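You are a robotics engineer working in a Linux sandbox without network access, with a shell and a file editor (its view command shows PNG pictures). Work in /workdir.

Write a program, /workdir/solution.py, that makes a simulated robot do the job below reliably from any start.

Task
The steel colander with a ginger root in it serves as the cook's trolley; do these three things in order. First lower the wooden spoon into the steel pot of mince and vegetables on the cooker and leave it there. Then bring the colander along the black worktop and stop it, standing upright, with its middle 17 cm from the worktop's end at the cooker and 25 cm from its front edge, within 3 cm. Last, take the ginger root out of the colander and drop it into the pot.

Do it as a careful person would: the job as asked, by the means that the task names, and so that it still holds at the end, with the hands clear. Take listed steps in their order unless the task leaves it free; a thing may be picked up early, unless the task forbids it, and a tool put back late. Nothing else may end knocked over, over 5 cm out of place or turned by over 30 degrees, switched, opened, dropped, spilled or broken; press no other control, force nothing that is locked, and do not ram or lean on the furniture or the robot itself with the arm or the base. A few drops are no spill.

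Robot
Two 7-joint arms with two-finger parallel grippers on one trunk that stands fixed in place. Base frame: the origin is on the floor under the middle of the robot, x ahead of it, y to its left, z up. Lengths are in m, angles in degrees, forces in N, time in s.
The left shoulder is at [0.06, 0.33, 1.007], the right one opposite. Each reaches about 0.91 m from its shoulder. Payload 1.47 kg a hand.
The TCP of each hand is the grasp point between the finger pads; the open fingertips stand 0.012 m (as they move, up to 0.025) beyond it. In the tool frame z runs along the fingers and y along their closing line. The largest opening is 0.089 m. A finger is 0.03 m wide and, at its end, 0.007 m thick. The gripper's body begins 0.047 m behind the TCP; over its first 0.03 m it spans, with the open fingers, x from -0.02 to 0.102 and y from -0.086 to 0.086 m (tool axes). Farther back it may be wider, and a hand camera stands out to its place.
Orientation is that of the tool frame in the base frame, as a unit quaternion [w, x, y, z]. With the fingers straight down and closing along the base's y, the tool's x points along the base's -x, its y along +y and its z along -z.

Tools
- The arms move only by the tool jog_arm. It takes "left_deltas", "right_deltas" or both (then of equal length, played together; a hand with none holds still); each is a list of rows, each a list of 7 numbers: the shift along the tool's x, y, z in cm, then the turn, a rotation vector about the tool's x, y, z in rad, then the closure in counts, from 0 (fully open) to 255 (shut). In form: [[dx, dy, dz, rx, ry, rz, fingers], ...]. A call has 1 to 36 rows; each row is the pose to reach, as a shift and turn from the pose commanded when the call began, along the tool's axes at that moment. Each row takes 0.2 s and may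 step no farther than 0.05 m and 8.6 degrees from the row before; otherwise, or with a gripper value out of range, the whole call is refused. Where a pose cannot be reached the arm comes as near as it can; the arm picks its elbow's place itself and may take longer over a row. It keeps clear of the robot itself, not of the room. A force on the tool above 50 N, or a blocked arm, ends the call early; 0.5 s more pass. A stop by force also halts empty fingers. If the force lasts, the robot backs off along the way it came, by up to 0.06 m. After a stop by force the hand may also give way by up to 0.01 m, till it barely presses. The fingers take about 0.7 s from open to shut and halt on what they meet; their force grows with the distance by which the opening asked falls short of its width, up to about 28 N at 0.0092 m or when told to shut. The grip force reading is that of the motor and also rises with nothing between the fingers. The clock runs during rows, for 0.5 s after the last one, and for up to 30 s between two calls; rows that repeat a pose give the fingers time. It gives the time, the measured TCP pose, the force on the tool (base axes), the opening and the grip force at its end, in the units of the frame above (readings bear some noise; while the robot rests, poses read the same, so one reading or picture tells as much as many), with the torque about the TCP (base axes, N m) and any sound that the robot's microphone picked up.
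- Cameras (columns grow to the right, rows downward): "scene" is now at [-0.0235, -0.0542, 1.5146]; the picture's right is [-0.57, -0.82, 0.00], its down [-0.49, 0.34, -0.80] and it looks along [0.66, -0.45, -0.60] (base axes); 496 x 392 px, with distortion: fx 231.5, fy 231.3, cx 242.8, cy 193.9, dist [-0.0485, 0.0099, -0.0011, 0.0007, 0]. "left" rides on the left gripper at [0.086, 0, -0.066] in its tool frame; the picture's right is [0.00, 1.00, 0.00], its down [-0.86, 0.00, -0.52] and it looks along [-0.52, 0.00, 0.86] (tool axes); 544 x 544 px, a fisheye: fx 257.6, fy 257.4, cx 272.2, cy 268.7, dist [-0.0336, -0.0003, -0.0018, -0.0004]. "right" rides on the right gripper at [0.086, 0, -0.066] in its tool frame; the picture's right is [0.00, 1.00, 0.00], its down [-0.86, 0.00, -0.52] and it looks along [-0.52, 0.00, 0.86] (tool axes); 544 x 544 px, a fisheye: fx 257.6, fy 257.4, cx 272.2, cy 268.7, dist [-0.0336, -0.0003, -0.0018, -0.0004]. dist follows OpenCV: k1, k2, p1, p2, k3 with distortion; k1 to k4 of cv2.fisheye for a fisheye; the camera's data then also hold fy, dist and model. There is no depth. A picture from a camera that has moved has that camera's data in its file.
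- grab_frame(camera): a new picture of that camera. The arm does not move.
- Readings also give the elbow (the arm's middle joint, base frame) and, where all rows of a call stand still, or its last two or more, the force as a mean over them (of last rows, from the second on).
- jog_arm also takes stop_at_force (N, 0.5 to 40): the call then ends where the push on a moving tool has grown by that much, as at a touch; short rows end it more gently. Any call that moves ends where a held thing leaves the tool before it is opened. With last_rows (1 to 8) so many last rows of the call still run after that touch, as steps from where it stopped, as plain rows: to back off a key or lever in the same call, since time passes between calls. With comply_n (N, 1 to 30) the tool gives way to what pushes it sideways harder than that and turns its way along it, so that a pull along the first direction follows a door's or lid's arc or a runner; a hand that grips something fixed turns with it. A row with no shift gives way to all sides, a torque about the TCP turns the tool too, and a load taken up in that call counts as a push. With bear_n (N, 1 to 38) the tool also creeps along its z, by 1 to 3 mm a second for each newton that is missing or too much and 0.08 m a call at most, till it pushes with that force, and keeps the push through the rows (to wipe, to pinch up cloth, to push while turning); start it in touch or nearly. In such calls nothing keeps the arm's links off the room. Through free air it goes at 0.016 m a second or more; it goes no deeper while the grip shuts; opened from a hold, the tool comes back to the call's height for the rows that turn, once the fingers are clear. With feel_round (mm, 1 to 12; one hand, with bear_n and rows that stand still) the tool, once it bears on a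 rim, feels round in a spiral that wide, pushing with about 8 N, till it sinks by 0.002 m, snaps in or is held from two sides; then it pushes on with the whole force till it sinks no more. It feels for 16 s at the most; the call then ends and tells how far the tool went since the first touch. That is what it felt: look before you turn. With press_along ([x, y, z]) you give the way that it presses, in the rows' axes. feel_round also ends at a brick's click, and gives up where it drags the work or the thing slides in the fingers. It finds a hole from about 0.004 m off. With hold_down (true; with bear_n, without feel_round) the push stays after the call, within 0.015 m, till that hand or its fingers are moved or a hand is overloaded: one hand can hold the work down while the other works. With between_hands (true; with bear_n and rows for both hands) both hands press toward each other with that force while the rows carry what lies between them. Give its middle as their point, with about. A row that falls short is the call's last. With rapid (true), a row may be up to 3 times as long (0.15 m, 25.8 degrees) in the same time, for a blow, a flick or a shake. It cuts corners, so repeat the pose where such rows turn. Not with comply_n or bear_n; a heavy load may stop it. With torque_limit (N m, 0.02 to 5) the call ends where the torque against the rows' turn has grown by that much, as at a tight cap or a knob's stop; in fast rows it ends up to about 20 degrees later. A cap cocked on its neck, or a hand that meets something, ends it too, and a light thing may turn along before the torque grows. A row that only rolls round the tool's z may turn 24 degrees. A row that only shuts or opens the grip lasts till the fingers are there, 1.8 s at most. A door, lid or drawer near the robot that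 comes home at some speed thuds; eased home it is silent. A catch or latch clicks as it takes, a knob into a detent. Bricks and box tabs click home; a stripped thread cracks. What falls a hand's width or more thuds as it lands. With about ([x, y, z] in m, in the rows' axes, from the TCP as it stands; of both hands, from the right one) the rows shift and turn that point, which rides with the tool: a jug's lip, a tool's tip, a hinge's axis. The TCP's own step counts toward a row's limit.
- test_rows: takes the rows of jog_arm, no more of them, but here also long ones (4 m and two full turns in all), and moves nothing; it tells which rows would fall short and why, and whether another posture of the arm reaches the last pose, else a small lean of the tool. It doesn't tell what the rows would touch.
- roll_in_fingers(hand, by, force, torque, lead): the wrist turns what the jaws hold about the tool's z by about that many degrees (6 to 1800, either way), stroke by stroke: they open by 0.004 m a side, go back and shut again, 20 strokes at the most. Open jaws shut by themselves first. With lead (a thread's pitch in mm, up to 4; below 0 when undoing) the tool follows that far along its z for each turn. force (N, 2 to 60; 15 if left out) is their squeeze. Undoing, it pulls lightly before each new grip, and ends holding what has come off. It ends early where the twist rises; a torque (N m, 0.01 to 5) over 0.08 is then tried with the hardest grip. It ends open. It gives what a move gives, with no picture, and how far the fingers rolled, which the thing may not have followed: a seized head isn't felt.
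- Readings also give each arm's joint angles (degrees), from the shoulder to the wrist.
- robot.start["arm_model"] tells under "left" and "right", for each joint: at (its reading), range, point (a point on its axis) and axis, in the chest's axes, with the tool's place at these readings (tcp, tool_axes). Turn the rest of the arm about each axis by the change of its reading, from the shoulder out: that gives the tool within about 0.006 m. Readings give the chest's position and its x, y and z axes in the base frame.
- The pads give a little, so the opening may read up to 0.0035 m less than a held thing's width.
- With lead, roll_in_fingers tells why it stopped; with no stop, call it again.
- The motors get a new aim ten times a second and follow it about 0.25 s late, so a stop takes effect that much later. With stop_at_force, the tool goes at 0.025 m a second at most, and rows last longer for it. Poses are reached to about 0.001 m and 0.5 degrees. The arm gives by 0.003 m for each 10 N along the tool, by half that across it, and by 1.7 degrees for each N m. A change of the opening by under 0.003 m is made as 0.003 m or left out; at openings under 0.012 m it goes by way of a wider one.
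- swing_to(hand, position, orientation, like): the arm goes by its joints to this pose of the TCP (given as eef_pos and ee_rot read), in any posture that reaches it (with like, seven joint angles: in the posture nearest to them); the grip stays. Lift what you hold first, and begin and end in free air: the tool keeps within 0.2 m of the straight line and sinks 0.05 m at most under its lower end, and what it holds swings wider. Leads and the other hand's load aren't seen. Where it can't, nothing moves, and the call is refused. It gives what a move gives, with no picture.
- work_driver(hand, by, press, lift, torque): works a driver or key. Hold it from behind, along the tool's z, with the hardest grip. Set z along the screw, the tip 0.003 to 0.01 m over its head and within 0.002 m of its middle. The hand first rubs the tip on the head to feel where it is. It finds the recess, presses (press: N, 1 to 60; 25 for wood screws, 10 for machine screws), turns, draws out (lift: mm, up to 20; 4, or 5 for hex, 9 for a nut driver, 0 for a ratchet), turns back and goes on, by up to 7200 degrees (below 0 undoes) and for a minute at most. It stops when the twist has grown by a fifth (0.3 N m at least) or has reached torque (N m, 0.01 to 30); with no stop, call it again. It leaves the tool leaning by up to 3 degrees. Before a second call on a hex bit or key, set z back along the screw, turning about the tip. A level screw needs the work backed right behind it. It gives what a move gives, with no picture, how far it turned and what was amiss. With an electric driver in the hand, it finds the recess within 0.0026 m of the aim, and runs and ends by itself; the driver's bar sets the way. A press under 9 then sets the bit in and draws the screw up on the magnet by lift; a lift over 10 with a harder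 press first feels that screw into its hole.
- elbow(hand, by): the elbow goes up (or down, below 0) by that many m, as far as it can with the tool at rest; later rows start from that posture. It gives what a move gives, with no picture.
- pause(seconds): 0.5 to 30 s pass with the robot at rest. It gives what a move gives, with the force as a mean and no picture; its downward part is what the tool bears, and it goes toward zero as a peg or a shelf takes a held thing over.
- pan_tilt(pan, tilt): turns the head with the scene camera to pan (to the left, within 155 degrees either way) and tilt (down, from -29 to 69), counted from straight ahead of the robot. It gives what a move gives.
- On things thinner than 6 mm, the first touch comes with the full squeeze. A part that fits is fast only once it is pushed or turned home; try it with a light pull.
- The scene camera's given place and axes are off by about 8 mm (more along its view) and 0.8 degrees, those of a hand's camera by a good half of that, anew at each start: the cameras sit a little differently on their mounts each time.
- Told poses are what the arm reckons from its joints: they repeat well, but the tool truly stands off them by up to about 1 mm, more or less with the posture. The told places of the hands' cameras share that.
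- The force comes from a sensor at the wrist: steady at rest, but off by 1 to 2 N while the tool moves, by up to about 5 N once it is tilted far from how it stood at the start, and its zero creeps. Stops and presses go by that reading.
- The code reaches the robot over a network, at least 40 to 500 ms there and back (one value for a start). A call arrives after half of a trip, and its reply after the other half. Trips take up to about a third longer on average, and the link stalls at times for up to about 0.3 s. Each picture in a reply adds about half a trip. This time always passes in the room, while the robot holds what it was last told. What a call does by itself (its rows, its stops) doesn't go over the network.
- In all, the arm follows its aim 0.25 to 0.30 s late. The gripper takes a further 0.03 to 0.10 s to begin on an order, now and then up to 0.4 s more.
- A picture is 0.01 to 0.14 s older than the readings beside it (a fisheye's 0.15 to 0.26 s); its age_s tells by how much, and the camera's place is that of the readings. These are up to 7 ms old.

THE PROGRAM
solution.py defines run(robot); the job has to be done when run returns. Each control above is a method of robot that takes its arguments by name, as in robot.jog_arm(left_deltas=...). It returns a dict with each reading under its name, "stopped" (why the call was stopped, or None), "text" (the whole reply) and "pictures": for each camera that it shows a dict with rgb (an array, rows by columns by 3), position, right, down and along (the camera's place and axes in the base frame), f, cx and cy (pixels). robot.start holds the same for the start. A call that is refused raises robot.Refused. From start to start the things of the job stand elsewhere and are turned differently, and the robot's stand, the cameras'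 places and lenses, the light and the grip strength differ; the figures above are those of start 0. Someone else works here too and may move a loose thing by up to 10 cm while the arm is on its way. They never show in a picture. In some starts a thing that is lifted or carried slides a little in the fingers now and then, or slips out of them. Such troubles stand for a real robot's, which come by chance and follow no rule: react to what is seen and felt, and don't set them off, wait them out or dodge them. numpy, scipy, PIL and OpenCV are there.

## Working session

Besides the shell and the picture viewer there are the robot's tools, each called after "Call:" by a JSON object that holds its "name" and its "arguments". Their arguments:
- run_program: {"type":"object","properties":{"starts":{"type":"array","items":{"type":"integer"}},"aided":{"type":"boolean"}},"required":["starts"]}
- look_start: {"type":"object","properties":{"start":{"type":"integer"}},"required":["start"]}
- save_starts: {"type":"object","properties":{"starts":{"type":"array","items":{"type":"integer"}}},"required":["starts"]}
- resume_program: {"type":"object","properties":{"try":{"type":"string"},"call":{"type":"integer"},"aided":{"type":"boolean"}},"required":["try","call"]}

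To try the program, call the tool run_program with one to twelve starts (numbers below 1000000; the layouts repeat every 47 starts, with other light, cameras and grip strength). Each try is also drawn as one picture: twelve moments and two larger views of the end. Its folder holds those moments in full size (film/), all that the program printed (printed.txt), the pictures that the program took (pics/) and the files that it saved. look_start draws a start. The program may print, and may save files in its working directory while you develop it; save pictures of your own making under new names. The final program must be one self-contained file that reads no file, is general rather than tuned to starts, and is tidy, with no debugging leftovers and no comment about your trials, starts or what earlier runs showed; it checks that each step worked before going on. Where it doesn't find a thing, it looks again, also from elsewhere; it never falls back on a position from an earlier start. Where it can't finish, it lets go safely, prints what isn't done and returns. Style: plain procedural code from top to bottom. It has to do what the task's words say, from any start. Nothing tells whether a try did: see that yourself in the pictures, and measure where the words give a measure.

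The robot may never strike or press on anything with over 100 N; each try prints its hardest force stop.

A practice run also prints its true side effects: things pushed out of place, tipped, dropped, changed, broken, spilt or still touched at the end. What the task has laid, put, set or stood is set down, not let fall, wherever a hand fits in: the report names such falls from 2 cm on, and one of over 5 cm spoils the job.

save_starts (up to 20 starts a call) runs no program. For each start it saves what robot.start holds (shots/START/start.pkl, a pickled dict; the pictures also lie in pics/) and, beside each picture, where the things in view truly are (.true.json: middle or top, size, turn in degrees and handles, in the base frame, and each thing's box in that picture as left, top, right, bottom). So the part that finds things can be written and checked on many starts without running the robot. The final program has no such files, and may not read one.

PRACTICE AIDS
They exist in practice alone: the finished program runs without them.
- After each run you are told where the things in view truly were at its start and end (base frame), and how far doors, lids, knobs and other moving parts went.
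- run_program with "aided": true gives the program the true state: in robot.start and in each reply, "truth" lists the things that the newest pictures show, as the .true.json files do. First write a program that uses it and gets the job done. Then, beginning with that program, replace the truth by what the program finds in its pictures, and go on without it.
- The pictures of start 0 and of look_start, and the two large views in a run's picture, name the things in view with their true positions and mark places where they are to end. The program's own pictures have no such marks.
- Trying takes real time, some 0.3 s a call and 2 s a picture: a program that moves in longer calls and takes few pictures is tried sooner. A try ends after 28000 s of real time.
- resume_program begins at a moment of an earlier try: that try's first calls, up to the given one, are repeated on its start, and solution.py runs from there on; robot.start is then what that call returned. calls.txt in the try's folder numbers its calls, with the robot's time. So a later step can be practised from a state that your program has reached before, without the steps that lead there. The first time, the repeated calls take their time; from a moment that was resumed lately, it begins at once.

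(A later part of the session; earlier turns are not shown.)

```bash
        park(job, hand)
    pics = [take_picture(job, hand) for hand in SHOULDER]
    job['pot'] = max((find_pot(pic) for pic in pics), key=lambda fit: fit[1])[0]
    job['colander'] = max((find_colander(pic) for pic in pics), key=lambda fit: fit[1])[0]
    if not (locate_pot(job) and locate_colander(job)):
        return False
    for place in [None] + lookouts(job['colander'] + [0.0, 0.2, 0.0]):
        if place is not None:
            look_at(job, place, TOP + 0.45)
        worktop = find_worktop(job['pics'], job['colander'])
        if worktop is not None:
            job['corner'], job['square'] = worktop
            return True
    return False


def worktop_point(job, from_front, from_end):
    return job['corner'] + from_front * heading(job['square']) + from_end * heading(job['square'] - 90)


# ---------------------------------------------------------------- the spoon

def resting_spoon(pot, angle, aside):
    """Tip and slope of the spoon with its bowl on the food and its handle, toward angle, on the rim."""
    inward, outward = np.sqrt(0.09 ** 2 - aside ** 2), np.sqrt(0.131 ** 2 - aside ** 2)
    tip = at_height(pot, FOOD) - inward[:, None] * heading(angle) + aside[:, None] * heading(angle + 90)
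    return tip, np.degrees(np.arctan2(RIM + SPOON_HALF_THICK - FOOD, inward + outward))


def carrying(held, tip, axes):
    """Poses of the tool that put the held spoon's tip and axes there."""
    tool = axes @ held['axes'].T
    return pose_of(tip - tool @ held['tip'], tool)


def plan_lowering(job, hand, held, space):
    """The way of the held spoon into the pot: level over it, tipped in, and at rest."""
    angle, roll, aside = combinations(np.arange(0.0, 360.0, 10.0), np.arange(-30.0, 31.0, 10.0), [-0.025, 0.0, 0.025])
    tip, slope = resting_spoon(job['pot'], angle, aside)
    rest = carrying(held, tip, turned(angle, slope + 2.0, roll))
    over = carrying(held, tip + 0.01 * heading(angle) + (RIM + 0.04 - FOOD) * UP, turned(angle, 0.0, roll))
    cost = strain(hand, shifted(rest, 0.04 * UP)) + 0.3 * strain(hand, over) + (roll / 15) ** 2 + (aside / 0.035) ** 2
    cost += 0.3 * (wrap(rest[:, 3] - held['yaw']) / 120) ** 2
    handle_end = held['tip'] + SPOON_LENGTH * held['axes'][:, 0]
    cost[distances(space, rest[:, :3] + tool_axes(rest) @ handle_end) < 0.015] = np.inf
    best, least = cheapest(cost, space, rest, hand_points(0.032), 0.018)
    if best is None:
        return None
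    return {'cost': least, 'over': over[best], 'rest': rest[best], 'spoon': (tip[best], angle[best], slope[best])}


def spoon_grasp(spoon, station, flip, lean):
    """Pose that takes the lying spoon this far from its tip, with the pads' corners just off the top."""
    tip, angle = spoon
    pose = np.array([0.0, 0.0, 0.0, angle + flip, lean, 0.0])
    axes = tool_axes(pose)
    corner = axes @ [-0.016 * np.sign(lean) * min(1.0, abs(lean) / 20), 0.0, fingertip(0.014)]
    lowest = fingertip(0.014) * np.cos(np.radians(lean)) + 0.016 * abs(np.sin(np.radians(lean)))
    pose[:3] = at_height(tip + station * heading(angle) - corner, tip[2] - SPOON_HALF_THICK + lowest + 0.0015)
    return pose


def held_by(pose, spoon):
    axes = tool_axes(pose)
    return {'tip': (spoon[0] - pose[:3]) @ axes, 'axes': axes.T @ turned(spoon[1], 0.0, 0.0), 'yaw': pose[3]}


def plan_spoon(job, spoon, pics):
    """The hand and grasp that best serve both taking the spoon and lowering it into the pot."""
    line = spoon_line(*spoon)
    around_spoon = free_space(job, line[40], 0.2, pics, line)
    around_pot = free_space(job, job['pot'], 0.3)
    grasps = list(zip(*combinations(np.arange(0.15, 0.29, 0.02), [0.0, 180.0], np.arange(-30.0, 31.0, 6.0))))
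    poses = np.array([spoon_grasp(spoon, *grasp) for grasp in grasps])
    gap = clearance(around_spoon, poses, hand_points(0.05))
    options = []
    for hand in SHOULDER:
        for (station, flip, lean), pose, room, effort in zip(grasps, poses, gap, strain(hand, shifted(poses, 0.02 * UP))):
            cost = effort + (lean / 18) ** 2 + ((station - 0.17) / 0.07) ** 2 + 6 * ramp(-room, -0.02, 0.0) ** 2
            if room > 0.001 and np.isfinite(cost):
                options.append((cost, hand, (station, flip, lean), pose))
    best, least = None, np.inf
    for cost, hand, grasp, pose in sorted(options, key=lambda option: option[0]):
        if cost > least:
            break
        lowering = plan_lowering(job, hand, held_by(pose, spoon), around_pot)
        if lowering is not None and cost + lowering['cost'] < least:
            best, least = (hand, grasp), cost + lowering['cost']
    return best


def holds_spoon(job, hand):
    return 0.007 < opening_of(job, hand) < 0.03


def locate_spoon(job, likely):
    for place in lookouts(likely):
        pic = look_at(job, place, TOP + 0.4)
        tip, angle, score = find_spoon(pic, TOP)
        middle = tip + SPOON_LENGTH / 2 * heading(angle)
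        if score > 0.3 and norm((middle - place)[:2]) > 0.1:
            tip, angle, score = find_spoon(look_at(job, middle, TOP + 0.4), TOP, middle)
        if score > 0.4:
            note_colander(job, job['pics'][-1], job['colander'])
            return tip, angle
    return None


def take_spoon(job, spoon):
    """Takes the spoon by its handle. Returns the hand and how the spoon sits in it, or None."""
    plan = plan_spoon(job, spoon, job['pics'][-3:])
    if plan is None:
        return None
    hand, grasp = plan
    pose = spoon_grasp(spoon, *grasp)
    travel(job, hand, within_reach(hand, shifted(pose, 0.08 * UP)), 0.05)
    tip, angle, score = find_spoon(take_picture(job, hand), TOP, pose[:3])
    angle = spoon[1] + wrap(2 * (angle - spoon[1])) / 2
    closer = spoon_grasp((tip, angle), *grasp)
    if score < 0.3 or norm((closer - pose)[:3]) > 0.025 or abs(closer[3] - pose[3]) > 10:
        return None
    move(job, hand, shifted(closer, 0.02 * UP))
    if lower(job, hand, shifted(closer, -0.006 * UP)) > 0.012:
        return None
    move(job, hand, shifted(hand_pose(job, hand), 0.002 * UP))
    set_fingers(job, hand, 0.0)
    if not holds_spoon(job, hand):
        set_fingers(job, hand, 0.05)
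        return None
    return hand, held_by(hand_pose(job, hand), (tip, angle))


def lower_spoon(job, hand, held):
    """Carries the spoon to the pot and sets it down in it. False if it was lost or found no room."""
    lowering = plan_lowering(job, hand, held, free_space(job, job['pot'], 0.3))
    take_picture(job, hand)
    lifted = shifted(hand_pose(job, hand), (lowering['over'][2] - hand_pose(job, hand)[2]) * UP)
    turning_place = at_height(worktop_point(job, 0.36, 0.08), lifted[2])
    for target in (lifted, np.r_[turning_place, lowering['over'][3:]], lowering['over']):
        move(job, hand, target, 0.03)
        take_picture(job, hand)
        if not holds_spoon(job, hand):
            return False
    move(job, hand, shifted(lowering['rest'], 0.025 * UP), 0.015)
    take_picture(job, hand)
    lower(job, hand, shifted(lowering['rest'], -0.025 * UP), 2.5)
    take_picture(job, hand)
    set_fingers(job, hand, 0.032)
    move(job, hand, shifted(lowering['rest'], 0.04 * UP), 0.015)
    move(job, hand, lowering['over'] + [0, 0, 0.03, 0, 0, 0])
    job['spoon in pot'] = lowering['spoon']
    return True


def spoon_into_pot(job):
    tip, angle, score = max((find_spoon(pic, TOP) for pic in job['pics']), key=lambda fit: fit[2])
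    likely = tip + SPOON_LENGTH / 2 * heading(angle) if score > 0.3 else worktop_point(job, 0.3, 0.1)
    for _ in range(4):
        spoon = locate_spoon(job, likely)
        if spoon is None:
            return False
        likely = spoon_line(*spoon)[32]
        taken = take_spoon(job, spoon)
        if taken is not None and lower_spoon(job, *taken):
            locate_pot(job, taken[0])
            return True
    return False


# ---------------------------------------------------------------- the colander

def colander_outline(job):
    """Outer outline of the colander about the point of the top under its middle."""
    rings = [(COLANDER_FOOT, 0.004), (0.08, 0.04), (0.1, 0.065), (COLANDER_RADIUS, 0.12)]
    handles = [0.148 * heading(job['handles'] + angle) + 0.12 * UP for angle in (-12, 12, 168, 192)]
    return np.vstack([radius * heading(np.arange(0.0, 360.0, 15.0)) + z * UP for radius, z in rings] + handles)


def crowding(job, space, places, ginger):
    """How close the colander would come to other things at these places."""
    gap = distances(space, places[..., None, :] + colander_outline(job)).min(-1)
    if ginger is not None:
        gap = np.minimum(gap, norm((places - ginger)[..., :2]) - COLANDER_FOOT - 0.04)
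    return np.maximum(0.02 - gap, 0.0) / 0.02


def slide_costs(job, space, start, ends, ginger):
    way = start[..., None, :] + np.linspace(0.05, 1, 12)[:, None] * (ends - start)[..., None, :]
    return norm(ends - start) * (1 + 10 * crowding(job, space, way, ginger).mean(-1))


def plan_slide(job, goal, ginger):
    """Places to slide the colander through: to goal, or with none to where it leaves the ginger free."""
    start = at_height(job['colander'], TOP)
    space = free_space(job, start, 0.42, job['pics'][-4:], with_colander=False)
    places = plane_points(start, 0.28, 0.02).reshape(-1, 3)
    places = places[on_worktop(job, places, COLANDER_FOOT + 0.04)]
    cost = slide_costs(job, space, start, places, ginger)
    if goal is not None:
        cost += slide_costs(job, space, places, goal, ginger)
        direct = slide_costs(job, space, start, goal, ginger) < cost.min() + 0.03
        return [goal] if direct else [places[cost.argmin()], goal]
    cost += crowding(job, space, places, None) + 4 * np.maximum(0.245 - norm((places - ginger)[:, :2]), 0.0)
    return [places[cost.argmin()]]


def rim_grasp(middle, angle, flip):
    angle = np.asarray(angle)
    position = at_height(middle, RIM + fingertip(0.012) - 0.017) + (COLANDER_RADIUS - 0.005) * heading(angle)
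    return np.concatenate([position, np.stack([angle + flip, 0 * angle, 0 * angle], -1)], -1)


def slide_colander(job, way):
    """Takes the colander by its rim and slides it over the worktop through these places."""
    angle, flip = combinations(np.arange(0.0, 360.0, 10.0), [-90.0, 90.0])
    space = free_space(job, job['colander'], 0.3, job['pics'][-4:], with_colander=False)
    options = []
    for hand in SHOULDER:
        cost = sum(strain(hand, shifted(rim_grasp(place, angle, flip), 0.02 * UP)) for place in [job['colander']] + way)
        cost[np.abs(wrap(2 * (angle - job['handles']))) < 2 * 38] = np.inf
        cost += 0.2 * np.abs(wrap(angle - bearing(way[-1] - job['colander']))) / 90
        options.append((*cheapest(cost, space, rim_grasp(job['colander'], angle, flip), hand_points(0.05), 0.04), hand))
    best, _, hand = min(options, key=lambda option: option[1])
    if best is None:
        return
    planned = job['colander']
    travel(job, hand, shifted(rim_grasp(planned, angle[best], flip[best]), 0.09 * UP), 0.05)
    if not note_colander(job, take_picture(job, hand), planned) or norm(job['colander'] - planned) > 0.02:
        return
    pose = rim_grasp(job['colander'], angle[best], flip[best])
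    move(job, hand, shifted(pose, 0.03 * UP))
    if lower(job, hand, pose) < 0.005:
        set_fingers(job, hand, 0.0)
        for place in way:
            if opening_of(job, hand) < 0.003 or not move(job, hand, rim_grasp(place, angle[best], flip[best]), 0.012, 15.0):
                break
        set_fingers(job, hand, 0.045)
    rise(job, hand, pose[2] + 0.07)


def colander_to_goal(job):
    goal = worktop_point(job, GOAL_FROM_FRONT, GOAL_FROM_END)
    for _ in range(5):
        if norm((job['colander'] - goal)[:2]) < 0.012:
            return True
        slide_colander(job, plan_slide(job, goal, None))
        if not locate_colander(job):
            return False
    return norm((job['colander'] - goal)[:2]) < 0.02


# ---------------------------------------------------------------- the ginger

def ginger_in_colander(job, pic):
    return find_ginger(pic, COLANDER_FLOOR, job['colander'], 0.06)


def ginger_grasps(shape, level):
    """Poses that pinch the ginger where its outline faces both pads, with widths and costs."""
    yaw, lean = combinations(np.arange(0.0, 360.0, 5.0), np.arange(-12.0, 31.0, 6.0))
    closing, along = heading(yaw + 90), heading(yaw)
    reach = shape @ closing.T
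    sides = []
    for depth in (reach.max(0) - reach, reach - reach.min(0)):
        touching = (depth < 0.0015).astype(float)
        sides.append(touching.T @ shape / touching.sum(0)[:, None])
    width, middle = np.ptp(reach, axis=0), (sides[0] + sides[1]) / 2
    skew = np.abs(((sides[0] - sides[1]) * along).sum(1))
    off_centre = np.abs(((middle - shape.mean(0)) * along).sum(1))
    tip, tilt = fingertip(np.minimum(width, OPEN)), np.radians(lean)
    height = level + 0.003 + tip * np.cos(tilt) + 0.016 * np.abs(np.sin(tilt))
    position = middle - ((height - middle[:, 2]) * np.tan(tilt))[:, None] * along
    poses = np.column_stack([position[:, :2], height, yaw, lean, 0 * yaw])
    cost = (skew / 0.012) ** 2 + (off_centre / 0.012) ** 2 + 3 * ramp(width, 0.064, 0.078) ** 2 + (lean / 25) ** 2
    return poses, width, np.where((width < 0.078) & (skew < 0.024), cost, np.inf)


def plan_ginger(job, shape, level, destination, hands=tuple(SHOULDER)):
    """The hand and pose that take the ginger clear of everything else, or None."""
    pics = job['pics'][-4:] if level == TOP else ()
    space = free_space(job, shape.mean(0), 0.22, pics, shape[::25])
    poses, _, cost = ginger_grasps(shape, level)
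    options = [(*cheapest(cost + strain(hand, shifted(poses, 0.03 * UP)) + 20 * max(norm(destination - SHOULDER[hand]) - 0.7, 0),
                          space, poses, hand_points(OPEN)), hand) for hand in hands]
    best, _, hand = min(options, key=lambda option: option[1])
    return None if best is None else (hand, poses[best])


def holds_ginger(job, hand):
    return 0.015 < opening_of(job, hand) < 0.085


def take_ginger(job, shape, level, destination):
    """Takes the ginger and lifts it over the rims. Returns the hand and the outline in it, or None."""
    plan = plan_ginger(job, shape, level, destination)
    if plan is None:
        return None
    hand, pose = plan
    travel(job, hand, within_reach(hand, shifted(pose, (RIM + 0.05 - pose[2]) * UP)), OPEN)
    closer = find_ginger(take_picture(job, hand), level, shape.mean(0), 0.02)
    if closer is None:
        return None
    shift = closer.mean(0) - shape.mean(0)
    pose, shape = shifted(pose, shift), shape + shift
    move(job, hand, shifted(pose, (RIM + 0.03 - pose[2]) * UP))
    move(job, hand, shifted(pose, 0.035 * UP), 0.02)
    take_picture(job, hand)
    if lower(job, hand, pose) > 0.008:
        rise(job, hand, RIM + 0.06)
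        return None
    set_fingers(job, hand, 0.0)
    take_picture(job, hand)
    held = {'outline': (shape[::25] - pose[:3]) @ tool_axes(pose), 'pose': pose, 'height': pose[2] - level}
    if holds_ginger(job, hand):
        rise(job, hand, RIM + 0.06)
    take_picture(job, hand)
    if not holds_ginger(job, hand):
        set_fingers(job, hand, OPEN)
        return None
    return hand, held


def poses_holding(held, middles, yaw, lean):
    """Poses of the tool that put the held ginger's middle at these points."""
    poses = np.column_stack([middles, yaw, lean, 0 * yaw])
    return shifted(poses, -tool_axes(poses) @ held['outline'].mean(0))


def set_in_colander(job, hand, held):
    yaw, lean = combinations(np.arange(0.0, 360.0, 10.0), np.arange(-6.0, 31.0, 3.0))
    middles = np.tile(at_height(job['colander'], COLANDER_FLOOR + GINGER_HEIGHT / 2), (len(yaw), 1))
    poses = poses_holding(held, middles, yaw, lean)
    cost = strain(hand, shifted(poses, 0.12 * UP)) + ((lean - held['pose'][4]) / 10) ** 2
    cost += 0.3 * (wrap(yaw - held['pose'][3]) / 90) ** 2
    best, _ = cheapest(cost, free_space(job, job['colander'], 0.22), poses, hand_points(OPEN), 0.018)
    if best is None:
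        return
    pose = poses[best]
    move(job, hand, shifted(pose, (RIM + 0.06 - pose[2]) * UP), 0.03)
    take_picture(job, hand)
    if holds_ginger(job, hand):
        move(job, hand, shifted(pose, 0.025 * UP), 0.02)
        lower(job, hand, shifted(pose, -0.015 * UP), 2.5)
    set_fingers(job, hand, OPEN)
    rise(job, hand, RIM + 0.06)


def load_colander(job):
    """Makes sure that the ginger lies in the colander, putting it in if it lies on the worktop."""
    ginger = None
    for _ in range(6):
        if not locate_colander(job):
            return False
        if ginger_in_colander(job, job['pics'][-1]) is not None:
            return True
        if ginger is None:
            ginger = job['colander'] + 0.09 * heading(job['square'])
        if norm((ginger - job['colander'])[:2]) < 0.21:
            slide_colander(job, plan_slide(job, None, ginger))
            continue
        look_at(job, ginger + 0.1 * heading(bearing(job['colander'] - ginger) + 90), TOP + 0.32)
        shape = find_ginger(look_at(job, ginger, TOP + 0.28), TOP, ginger, 0.25)
        if shape is None:
            return False
        ginger = shape.mean(0)
        taken = take_ginger(job, shape, TOP, job['colander'])
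        if taken is not None:
            set_in_colander(job, *taken)
    return False


def drop_in_pot(job, hand, held):
    x, y, z, yaw, lean = combinations(*[np.arange(-0.075, 0.076, 0.015)] * 2, np.arange(0.035, 0.12, 0.02),
                                      np.arange(-60.0, 61.0, 20.0), np.arange(0.0, 46.0, 9.0))
    middles = at_height(job['pot'], FOOD) + np.column_stack([x, y, z])
    poses = poses_holding(held, middles, yaw + bearing(job['pot'] - SHOULDER[hand]), lean)
    beside_spoon = norm((middles[:, None] - spoon_line(*job['spoon in pot'])[::4])[..., :2]).min(1)
    cost = strain(hand, shifted(poses, (RIM + 0.06 - poses[:, 2:3]) * UP)) + (z / 0.06) ** 2 + (lean / 40) ** 2
    cost += 6 * ramp(-beside_spoon, -0.065, -0.02) ** 2
    cost[np.hypot(x, y) > 0.077] = np.inf
    outline = np.vstack([hand_points(OPEN), held['outline']])
    best, _ = cheapest(cost, free_space(job, job['pot'], 0.3), poses, outline, 0.02)
    if best is None:
        return
    pose = poses[best]
    over = shifted(pose, (RIM + 0.06 - pose[2]) * UP)
    move(job, hand, over, 0.03)
    take_picture(job, hand)
    if holds_ginger(job, hand):
        lower(job, hand, pose)
    set_fingers(job, hand, OPEN)
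    move(job, hand, over, 0.025)


def ginger_into_pot(job):
    for _ in range(4):
        shape = ginger_in_colander(job, job['pics'][-1])
        if shape is None:
            return False
        taken = take_ginger(job, shape, COLANDER_FLOOR, job['pot'])
        if taken is not None:
            drop_in_pot(job, *taken)
            locate_pot(job, taken[0])
            return True
        locate_colander(job)
    return False


# ---------------------------------------------------------------- the job

def run(robot):
    job = {'robot': robot, 'reading': robot.start, 'opening': {'left': OPEN, 'right': OPEN}, 'pics': [],
           'pot': None, 'colander': None, 'spoon in pot': None}
    steps = [('finding the pot, the colander and the worktop', survey),
             ('lowering the spoon into the pot', spoon_into_pot),
             ('having the ginger in the colander', load_colander),
             ('bringing the colander to its place', colander_to_goal),
             ('dropping the ginger into the pot', ginger_into_pot)]
    while steps and steps[0][1](job):
        print('Done:', steps.pop(0)[0])
    for name, _ in steps:
        print('Not done:', name)
    for hand in SHOULDER:
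        park(job, hand)
E
cat > dev/wrap.py <<'E'


# ================================================================ DEV WRAPPER
import sys as _sys, pickle as _pickle, time as _time
_run = run
_JOB = {}
def _short(v):
    if isinstance(v, np.ndarray):
        return str(np.round(v, 3).tolist()) if v.size <= 6 else 'arr%s mean %s' % (v.shape, np.round(v.mean(0), 3).tolist() if v.ndim == 2 else '')
    if isinstance(v, (tuple, list)): return '(' + ', '.join(_short(x) for x in v) + ')'
    if isinstance(v, dict): return '{' + ', '.join('%s: %s' % (k, _short(x)) for k, x in v.items()) + '}'
    if isinstance(v, (float, np.floating)): return '%.3f' % v
    return str(v)
def _trace(name):
    f = globals().get(name)
    if f is None: return
    def g(*a, **k):
        t = _time.process_time(); r = f(*a, **k)
        print('  >', name, _short(r), '(%.1fs)' % (_time.process_time() - t))
        return r
    globals()[name] = g
for _n in ('find_pot find_colander find_handles find_spoon find_ginger find_worktop plan_spoon plan_slide plan_ginger '
           'take_spoon lower_spoon take_ginger lower spoon_in_hand find_spoon_in_pot ginger_in_pot glimpse_ginger').split():
    _trace(_n)
class _Spy:
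    def __init__(s, r):
        s.r = r; s.start = r.start; s.Refused = r.Refused; s.last = {}; s.n = 0; s.meta = []
    def __getattr__(s, name):
        f = getattr(s.r, name)
        def g(**k):
            s.n += 1
            who = '<'.join(_sys._getframe(i).f_code.co_name for i in (1, 2, 3)).replace('<g', '')
            try: q = f(**k)
            except s.r.Refused as e:
                print('#%d REFUSED %s %s' % (s.n, who, e)); raise
            if name == 'test_rows':
                print('#%d test %s' % (s.n, q['text'][:300])); return q
            h = 'left' if 'left_deltas' in k or k.get('hand') == 'left' or k.get('camera') == 'left' else 'right'
            p = hand_pose({'reading': q}, h)
            if name == 'grab_frame':
                s.meta.append(dict(n=s.n, who=who, hand=h, pose=p, width=q[h + '_width'], truth=q.get('truth'), pos=np.array(q['pictures'][k['camera']]['position'])))
                _pickle.dump(s.meta, open('meta.pkl', 'wb'))
                print('#%d PIC %d %s %s' % (s.n, len(s.meta) - 1, k['camera'], who))
            else:
                print('#%d t%.0f %s %s %s %s J%s el%.2f F%s w%.4f %s' % (s.n, q['t'], who, h[0], np.round(p[:3], 3).tolist(), np.round(p[3:]).astype(int).tolist(),
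                      np.round(q[h + '_joint angles']).astype(int).tolist(), q[h + '_elbow'][2], q[h + '_ft_force'], q[h + '_width'], ('STOP ' + q['stopped'][:150]) if q['stopped'] else ''))
                for l in q['text'].split('\n'):
                    if not l.startswith(('t:', 'left', 'right', 'chest', 'head', 'stopped')): print('     TEXT', l[:200])
            for t in q.get('truth') or []:
                if t['name'] in ('wooden spoon', 'steel pot', 'colander', 'ginger root'):
                    v = (t['centre'], t['yaw'], t['tilt'], t['foot_top_z'])
                    if s.last.get(t['name']) != v: print('     TRUE', t['name'], *v)
                    s.last[t['name']] = v
            return q
        return g
_move = move
def move(job, hand, target, *a, **k):
    ok = _move(job, hand, target, *a, **k)
    if not ok and not job['reading']['stopped']: print('     SHORT of', _short(np.array(target)))
    return ok
def run(robot):
    _run(_Spy(robot))
E
cat > dev/build.sh <<'E'
#!/bin/sh
cd /workdir
if [ "$1" = final ]; then cat dev/p1.py dev/p2.py > solution.py; else cat dev/p1.py dev/p2.py dev/wrap.py > solution.py; fi
cat dev/p1.py dev/p2.py > dev/sol.py
python -c "import ast;ast.parse(open('solution.py').read())"
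E
chmod +x dev/build.sh; dev/build.sh; cd dev; cat > t2.py <<'E'
import time,sys
from lib import truth
from sol import *
for s in range(47):
    T=truth(s); K=np.array(T['colander']['centre'])
    job={'pot':at_height(T['steel pot']['centre'],RIM),'colander':at_height(K,RIM),'handles':90.,'corner':at_height(K+[-.15,.33,0],TOP),'square':0.,'spoon in pot':None}
    a=T['wooden spoon']['yaw']+180; tip=np.array(T['wooden spoon']['centre'])-.159*heading(a)
    t=time.time(); p=plan_spoon(job,(tip,a),()); t=time.time()-t
    if p is None: print(s,'NONE'); continue
    h,g=p; pose=spoon_grasp((tip,a),*g); sp=free_space(job,job['pot'],.3); L=plan_lowering(job,h,held_by(pose,(tip,a)),sp)
    print(s,h,np.round(g,2),'pick d %.3f tw %.0f'%(stretch(h,pose),twist(h,pose)),'| D %.2f cost %.1f'%(norm((job['pot']-SHOULDER[h])[:2]),L['cost']),'az',L['spoon'][1],'rest',np.round(L['rest'],2),'d %.3f tw %.0f'%(stretch(h,L['rest']),twist(h,L['rest'])),'gap %.3f'%clearance(sp,L['rest'][None],hand_points(.032))[0],'%.1fs'%t)
E
python t2.py
```

```text
0 right [0.17 0.   0.  ] pick d 0.301 tw 6 | D 0.67 cost 1.4 az 280.0 rest [  0.69  -0.22   1.05 -80.    26.06  10.  ] d 0.581 tw -90 gap 0.028 0.9s
1 right [0.15 0.   6.  ] pick d 0.322 tw 29 | D 0.68 cost 1.6 az 100.0 rest [ 6.7000e-01 -8.0000e-02  1.0400e+00  1.0123e+02  3.1960e+01 -1.0600e+01] d 0.572 tw 79 gap 0.035 0.9s
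2 left [ 0.19  0.   -6.  ] pick d 0.459 tw 12 | D 0.80 cost 7.1 az 270.0 rest [  0.82   0.36   1.05 -86.79  20.83  28.72] d 0.615 tw -89 gap 0.013 2.0s
3 right [0.17 0.   0.  ] pick d 0.267 tw -2 | D 0.68 cost 1.8 az 290.0 rest [  0.7   -0.18   1.05 -70.    26.06  10.  ] d 0.588 tw -84 gap 0.028 0.9s
4 right [0.17 0.   6.  ] pick d 0.341 tw 11 | D 0.68 cost 1.7 az 290.0 rest [  0.7   -0.18   1.05 -71.23  31.96  10.6 ] d 0.585 tw -85 gap 0.026 0.9s
5 right [0.17 0.   0.  ] pick d 0.423 tw -3 | D 0.70 cost 2.2 az 290.0 rest [  0.72  -0.12   1.05 -70.    25.48  20.  ] d 0.582 tw -88 gap 0.037 1.0s
6 right [0.17 0.   0.  ] pick d 0.459 tw -60 | D 0.67 cost 1.3 az 280.0 rest [  0.69  -0.22   1.05 -80.    26.06  10.  ] d 0.581 tw -90 gap 0.028 1.1s
7 right [ 1.7e-01  1.8e+02 -6.0e+00] pick d 0.367 tw -24 | D 0.74 cost 3.5 az 110.0 rest [ 7.000e-01 -2.000e-02  1.050e+00 -6.759e+01 -3.167e+01  2.116e+01] d 0.597 tw -93 gap 0.022 2.1s
8 right [0.15 0.   0.  ] pick d 0.294 tw 21 | D 0.73 cost 2.8 az 290.0 rest [  0.74  -0.16   1.04 -70.    26.06  20.  ] d 0.580 tw -84 gap 0.018 1.3s
9 right [0.17 0.   0.  ] pick d 0.550 tw 19 | D 0.67 cost 1.4 az 280.0 rest [  0.69  -0.22   1.05 -80.    26.06  10.  ] d 0.581 tw -90 gap 0.028 0.7s
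10 right [0.17 0.   6.  ] pick d 0.262 tw 24 | D 0.68 cost 1.7 az 290.0 rest [  0.7   -0.18   1.05 -71.23  31.96  10.6 ] d 0.585 tw -85 gap 0.026 1.4s
11 right [0.17 0.   0.  ] pick d 0.326 tw 21 | D 0.67 cost 1.4 az 280.0 rest [  0.69  -0.22   1.05 -80.    26.06  10.  ] d 0.581 tw -90 gap 0.028 0.9s
12 right [0.15 0.   0.  ] pick d 0.487 tw -7 | D 0.73 cost 2.8 az 290.0 rest [  0.74  -0.16   1.04 -70.    26.06  20.  ] d 0.580 tw -84 gap 0.018 1.1s
13 right [0.17 0.   6.  ] pick d 0.332 tw 2 | D 0.68 cost 1.7 az 290.0 rest [  0.7   -0.18   1.05 -71.23  31.96  10.6 ] d 0.585 tw -85 gap 0.026 0.9s
14 right [0.17 0.   6.  ] pick d 0.278 tw -10 | D 0.68 cost 1.6 az 290.0 rest [  0.7   -0.18   1.05 -71.23  31.96  10.6 ] d 0.585 tw -85 gap 0.026 1.4s
15 right [1.5e-01 1.8e+02 0.0e+00] pick d 0.378 tw 0 | D 0.68 cost 1.8 az 110.0 rest [  0.66  -0.09   1.04 -70.   -26.06  10.  ] d 0.589 tw -92 gap 0.027 1.1s
16 right [0.17 0.   0.  ] pick d 0.400 tw 2 | D 0.67 cost 1.4 az 280.0 rest [  0.69  -0.22   1.05 -80.    26.06  10.  ] d 0.581 tw -90 gap 0.028 0.8s
17 right [1.5e-01 1.8e+02 0.0e+00] pick d 0.311 tw 17 | D 0.68 cost 1.8 az 110.0 rest [  0.66  -0.09   1.04 -70.   -26.06  10.  ] d 0.589 tw -92 gap 0.027 1.0s
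18 right [0.15 0.   0.  ] pick d 0.303 tw -9 | D 0.73 cost 2.8 az 290.0 rest [  0.74  -0.16   1.04 -70.    26.06  20.  ] d 0.580 tw -84 gap 0.018 0.8s
19 right [  0.19   0.   -12.  ] pick d 0.398 tw 29 | D 0.71 cost 2.7 az 110.0 rest [  0.7   -0.11   1.06 105.78  14.72 -18.52] d 0.582 tw 87 gap 0.017 1.1s
20 right [0.15 0.   0.  ] pick d 0.303 tw -9 | D 0.73 cost 2.8 az 290.0 rest [  0.74  -0.16   1.04 -70.    26.06  20.  ] d 0.580 tw -84 gap 0.018 1.2s
21 right [0.19 0.   0.  ] pick d 0.324 tw 15 | D 0.68 cost 2.0 az 290.0 rest [  0.72  -0.18   1.05 -70.    25.48  20.  ] d 0.566 tw -82 gap 0.023 0.8s
22 right [1.7e-01 1.8e+02 0.0e+00] pick d 0.480 tw -9 | D 0.73 cost 2.9 az 110.0 rest [  0.7   -0.07   1.05 -70.   -26.06  20.  ] d 0.587 tw -92 gap 0.023 1.2s
23 right [ 0.19  0.   -6.  ] pick d 0.305 tw 38 | D 0.67 cost 1.6 az 280.0 rest [  0.69  -0.24   1.06 -78.89  20.14   9.56] d 0.584 tw -87 gap 0.016 0.8s
24 right [1.5e-01 1.8e+02 0.0e+00] pick d 0.267 tw 22 | D 0.68 cost 1.9 az 110.0 rest [  0.66  -0.09   1.04 -70.   -26.06  10.  ] d 0.589 tw -92 gap 0.027 0.8s
25 right [0.17 0.   6.  ] pick d 0.306 tw 3 | D 0.68 cost 1.7 az 290.0 rest [  0.7   -0.18   1.05 -71.23  31.96  10.6 ] d 0.585 tw -85 gap 0.026 1.0s
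26 right [1.5e-01 1.8e+02 0.0e+00] pick d 0.413 tw 24 | D 0.68 cost 1.9 az 110.0 rest [  0.66  -0.09   1.04 -70.   -26.06  10.  ] d 0.589 tw -92 gap 0.027 1.1s
27 right [ 0.15  0.   12.  ] pick d 0.499 tw 11 | D 0.74 cost 3.1 az 300.0 rest [  0.75  -0.12   1.04 -65.12  37.24  22.7 ] d 0.580 tw -82 gap 0.017 0.9s
28 right [0.17 0.   0.  ] pick d 0.282 tw 10 | D 0.70 cost 2.2 az 290.0 rest [  0.72  -0.12   1.05 -70.    25.48  20.  ] d 0.582 tw -88 gap 0.037 1.0s
29 right [1.7e-01 1.8e+02 0.0e+00] pick d 0.260 tw -25 | D 0.70 cost 2.2 az 120.0 rest [ 6.700e-01 -2.000e-02  1.050e+00 -6.000e+01 -2.548e+01  2.000e+01] d 0.587 tw -87 gap 0.039 1.8s
30 right [ 0.15  0.   12.  ] pick d 0.474 tw 2 | D 0.74 cost 3.1 az 300.0 rest [  0.75  -0.12   1.04 -65.12  37.24  22.7 ] d 0.580 tw -82 gap 0.017 0.7s
31 right [1.7e-01 1.8e+02 0.0e+00] pick d 0.291 tw -3 | D 0.70 cost 2.2 az 120.0 rest [ 6.700e-01 -2.000e-02  1.050e+00 -6.000e+01 -2.548e+01  2.000e+01] d 0.587 tw -87 gap 0.039 0.9s
32 right [1.7e-01 1.8e+02 0.0e+00] pick d 0.364 tw 30 | D 0.67 cost 1.4 az 280.0 rest [  0.69  -0.22   1.05 100.   -26.06 -10.  ] d 0.581 tw 90 gap 0.028 0.8s
33 right [0.15 0.   0.  ] pick d 0.480 tw -83 | D 0.73 cost 2.7 az 290.0 rest [  0.74  -0.16   1.04 -70.    26.06  20.  ] d 0.580 tw -84 gap 0.018 1.7s
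34 right [0.15 0.   0.  ] pick d 0.530 tw 22 | D 0.73 cost 2.8 az 290.0 rest [  0.74  -0.16   1.04 -70.    26.06  20.  ] d 0.580 tw -84 gap 0.018 1.0s
35 right [ 1.7e-01  1.8e+02 -6.0e+00] pick d 0.506 tw 6 | D 0.74 cost 3.6 az 110.0 rest [ 7.000e-01 -2.000e-02  1.050e+00 -6.759e+01 -3.167e+01  2.116e+01] d 0.597 tw -93 gap 0.022 1.3s
36 right [1.7e-01 1.8e+02 0.0e+00] pick d 0.359 tw 28 | D 0.70 cost 2.3 az 120.0 rest [ 6.700e-01 -2.000e-02  1.050e+00 -6.000e+01 -2.548e+01  2.000e+01] d 0.587 tw -87 gap 0.039 0.9s
37 left [1.7e-01 1.8e+02 0.0e+00] pick d 0.361 tw 22 | D 0.70 cost 2.4 az 110.0 rest [  0.7    0.48   1.05 -70.   -26.06  20.  ] d 0.574 tw -83 gap 0.023 1.8s
38 right [ 0.15  0.   12.  ] pick d 0.292 tw -10 | D 0.74 cost 3.0 az 300.0 rest [  0.75  -0.12   1.04 -65.12  37.24  22.7 ] d 0.580 tw -82 gap 0.017 1.3s
39 right [1.7e-01 1.8e+02 0.0e+00] pick d 0.390 tw 27 | D 0.73 cost 2.9 az 280.0 rest [  0.73  -0.18   1.05 100.   -26.06 -20.  ] d 0.592 tw 87 gap 0.022 1.1s
40 right [1.7e-01 1.8e+02 0.0e+00] pick d 0.376 tw -8 | D 0.67 cost 1.3 az 110.0 rest [  0.66  -0.12   1.05 -70.   -26.06  10.  ] d 0.582 tw -89 gap 0.029 0.8s
41 right [1.5e-01 1.8e+02 0.0e+00] pick d 0.370 tw -17 | D 0.68 cost 1.7 az 110.0 rest [  0.66  -0.09   1.04 -70.   -26.06  10.  ] d 0.589 tw -92 gap 0.027 0.9s
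42 right [  0.27 180.     0.  ] pick d 0.248 tw 26 | D 0.73 cost 2.9 az 130.0 rest [ 6.300e-01 -2.000e-02  1.090e+00 -5.000e+01 -2.606e+01  2.000e+01] d 0.596 tw -78 gap 0.017 0.7s
43 right [1.5e-01 1.8e+02 0.0e+00] pick d 0.325 tw 17 | D 0.68 cost 1.8 az 110.0 rest [  0.66  -0.09   1.04 -70.   -26.06  10.  ] d 0.589 tw -92 gap 0.027 0.8s
44 right [0.17 0.   0.  ] pick d 0.297 tw -24 | D 0.70 cost 2.2 az 290.0 rest [  0.72  -0.12   1.05 -70.    25.48  20.  ] d 0.582 tw -88 gap 0.037 1.1s
45 right [1.5e-01 1.8e+02 0.0e+00] pick d 0.268 tw 6 | D 0.70 cost 2.2 az 120.0 rest [ 6.800e-01 -3.000e-02  1.040e+00 -6.000e+01 -2.548e+01  2.000e+01] d 0.588 tw -86 gap 0.030 0.8s
46 right [1.7e-01 1.8e+02 0.0e+00] pick d 0.369 tw 26 | D 0.67 cost 1.4 az 110.0 rest [  0.66  -0.12   1.05 -70.   -26.06  10.  ] d 0.582 tw -89 gap 0.029 0.7s
```

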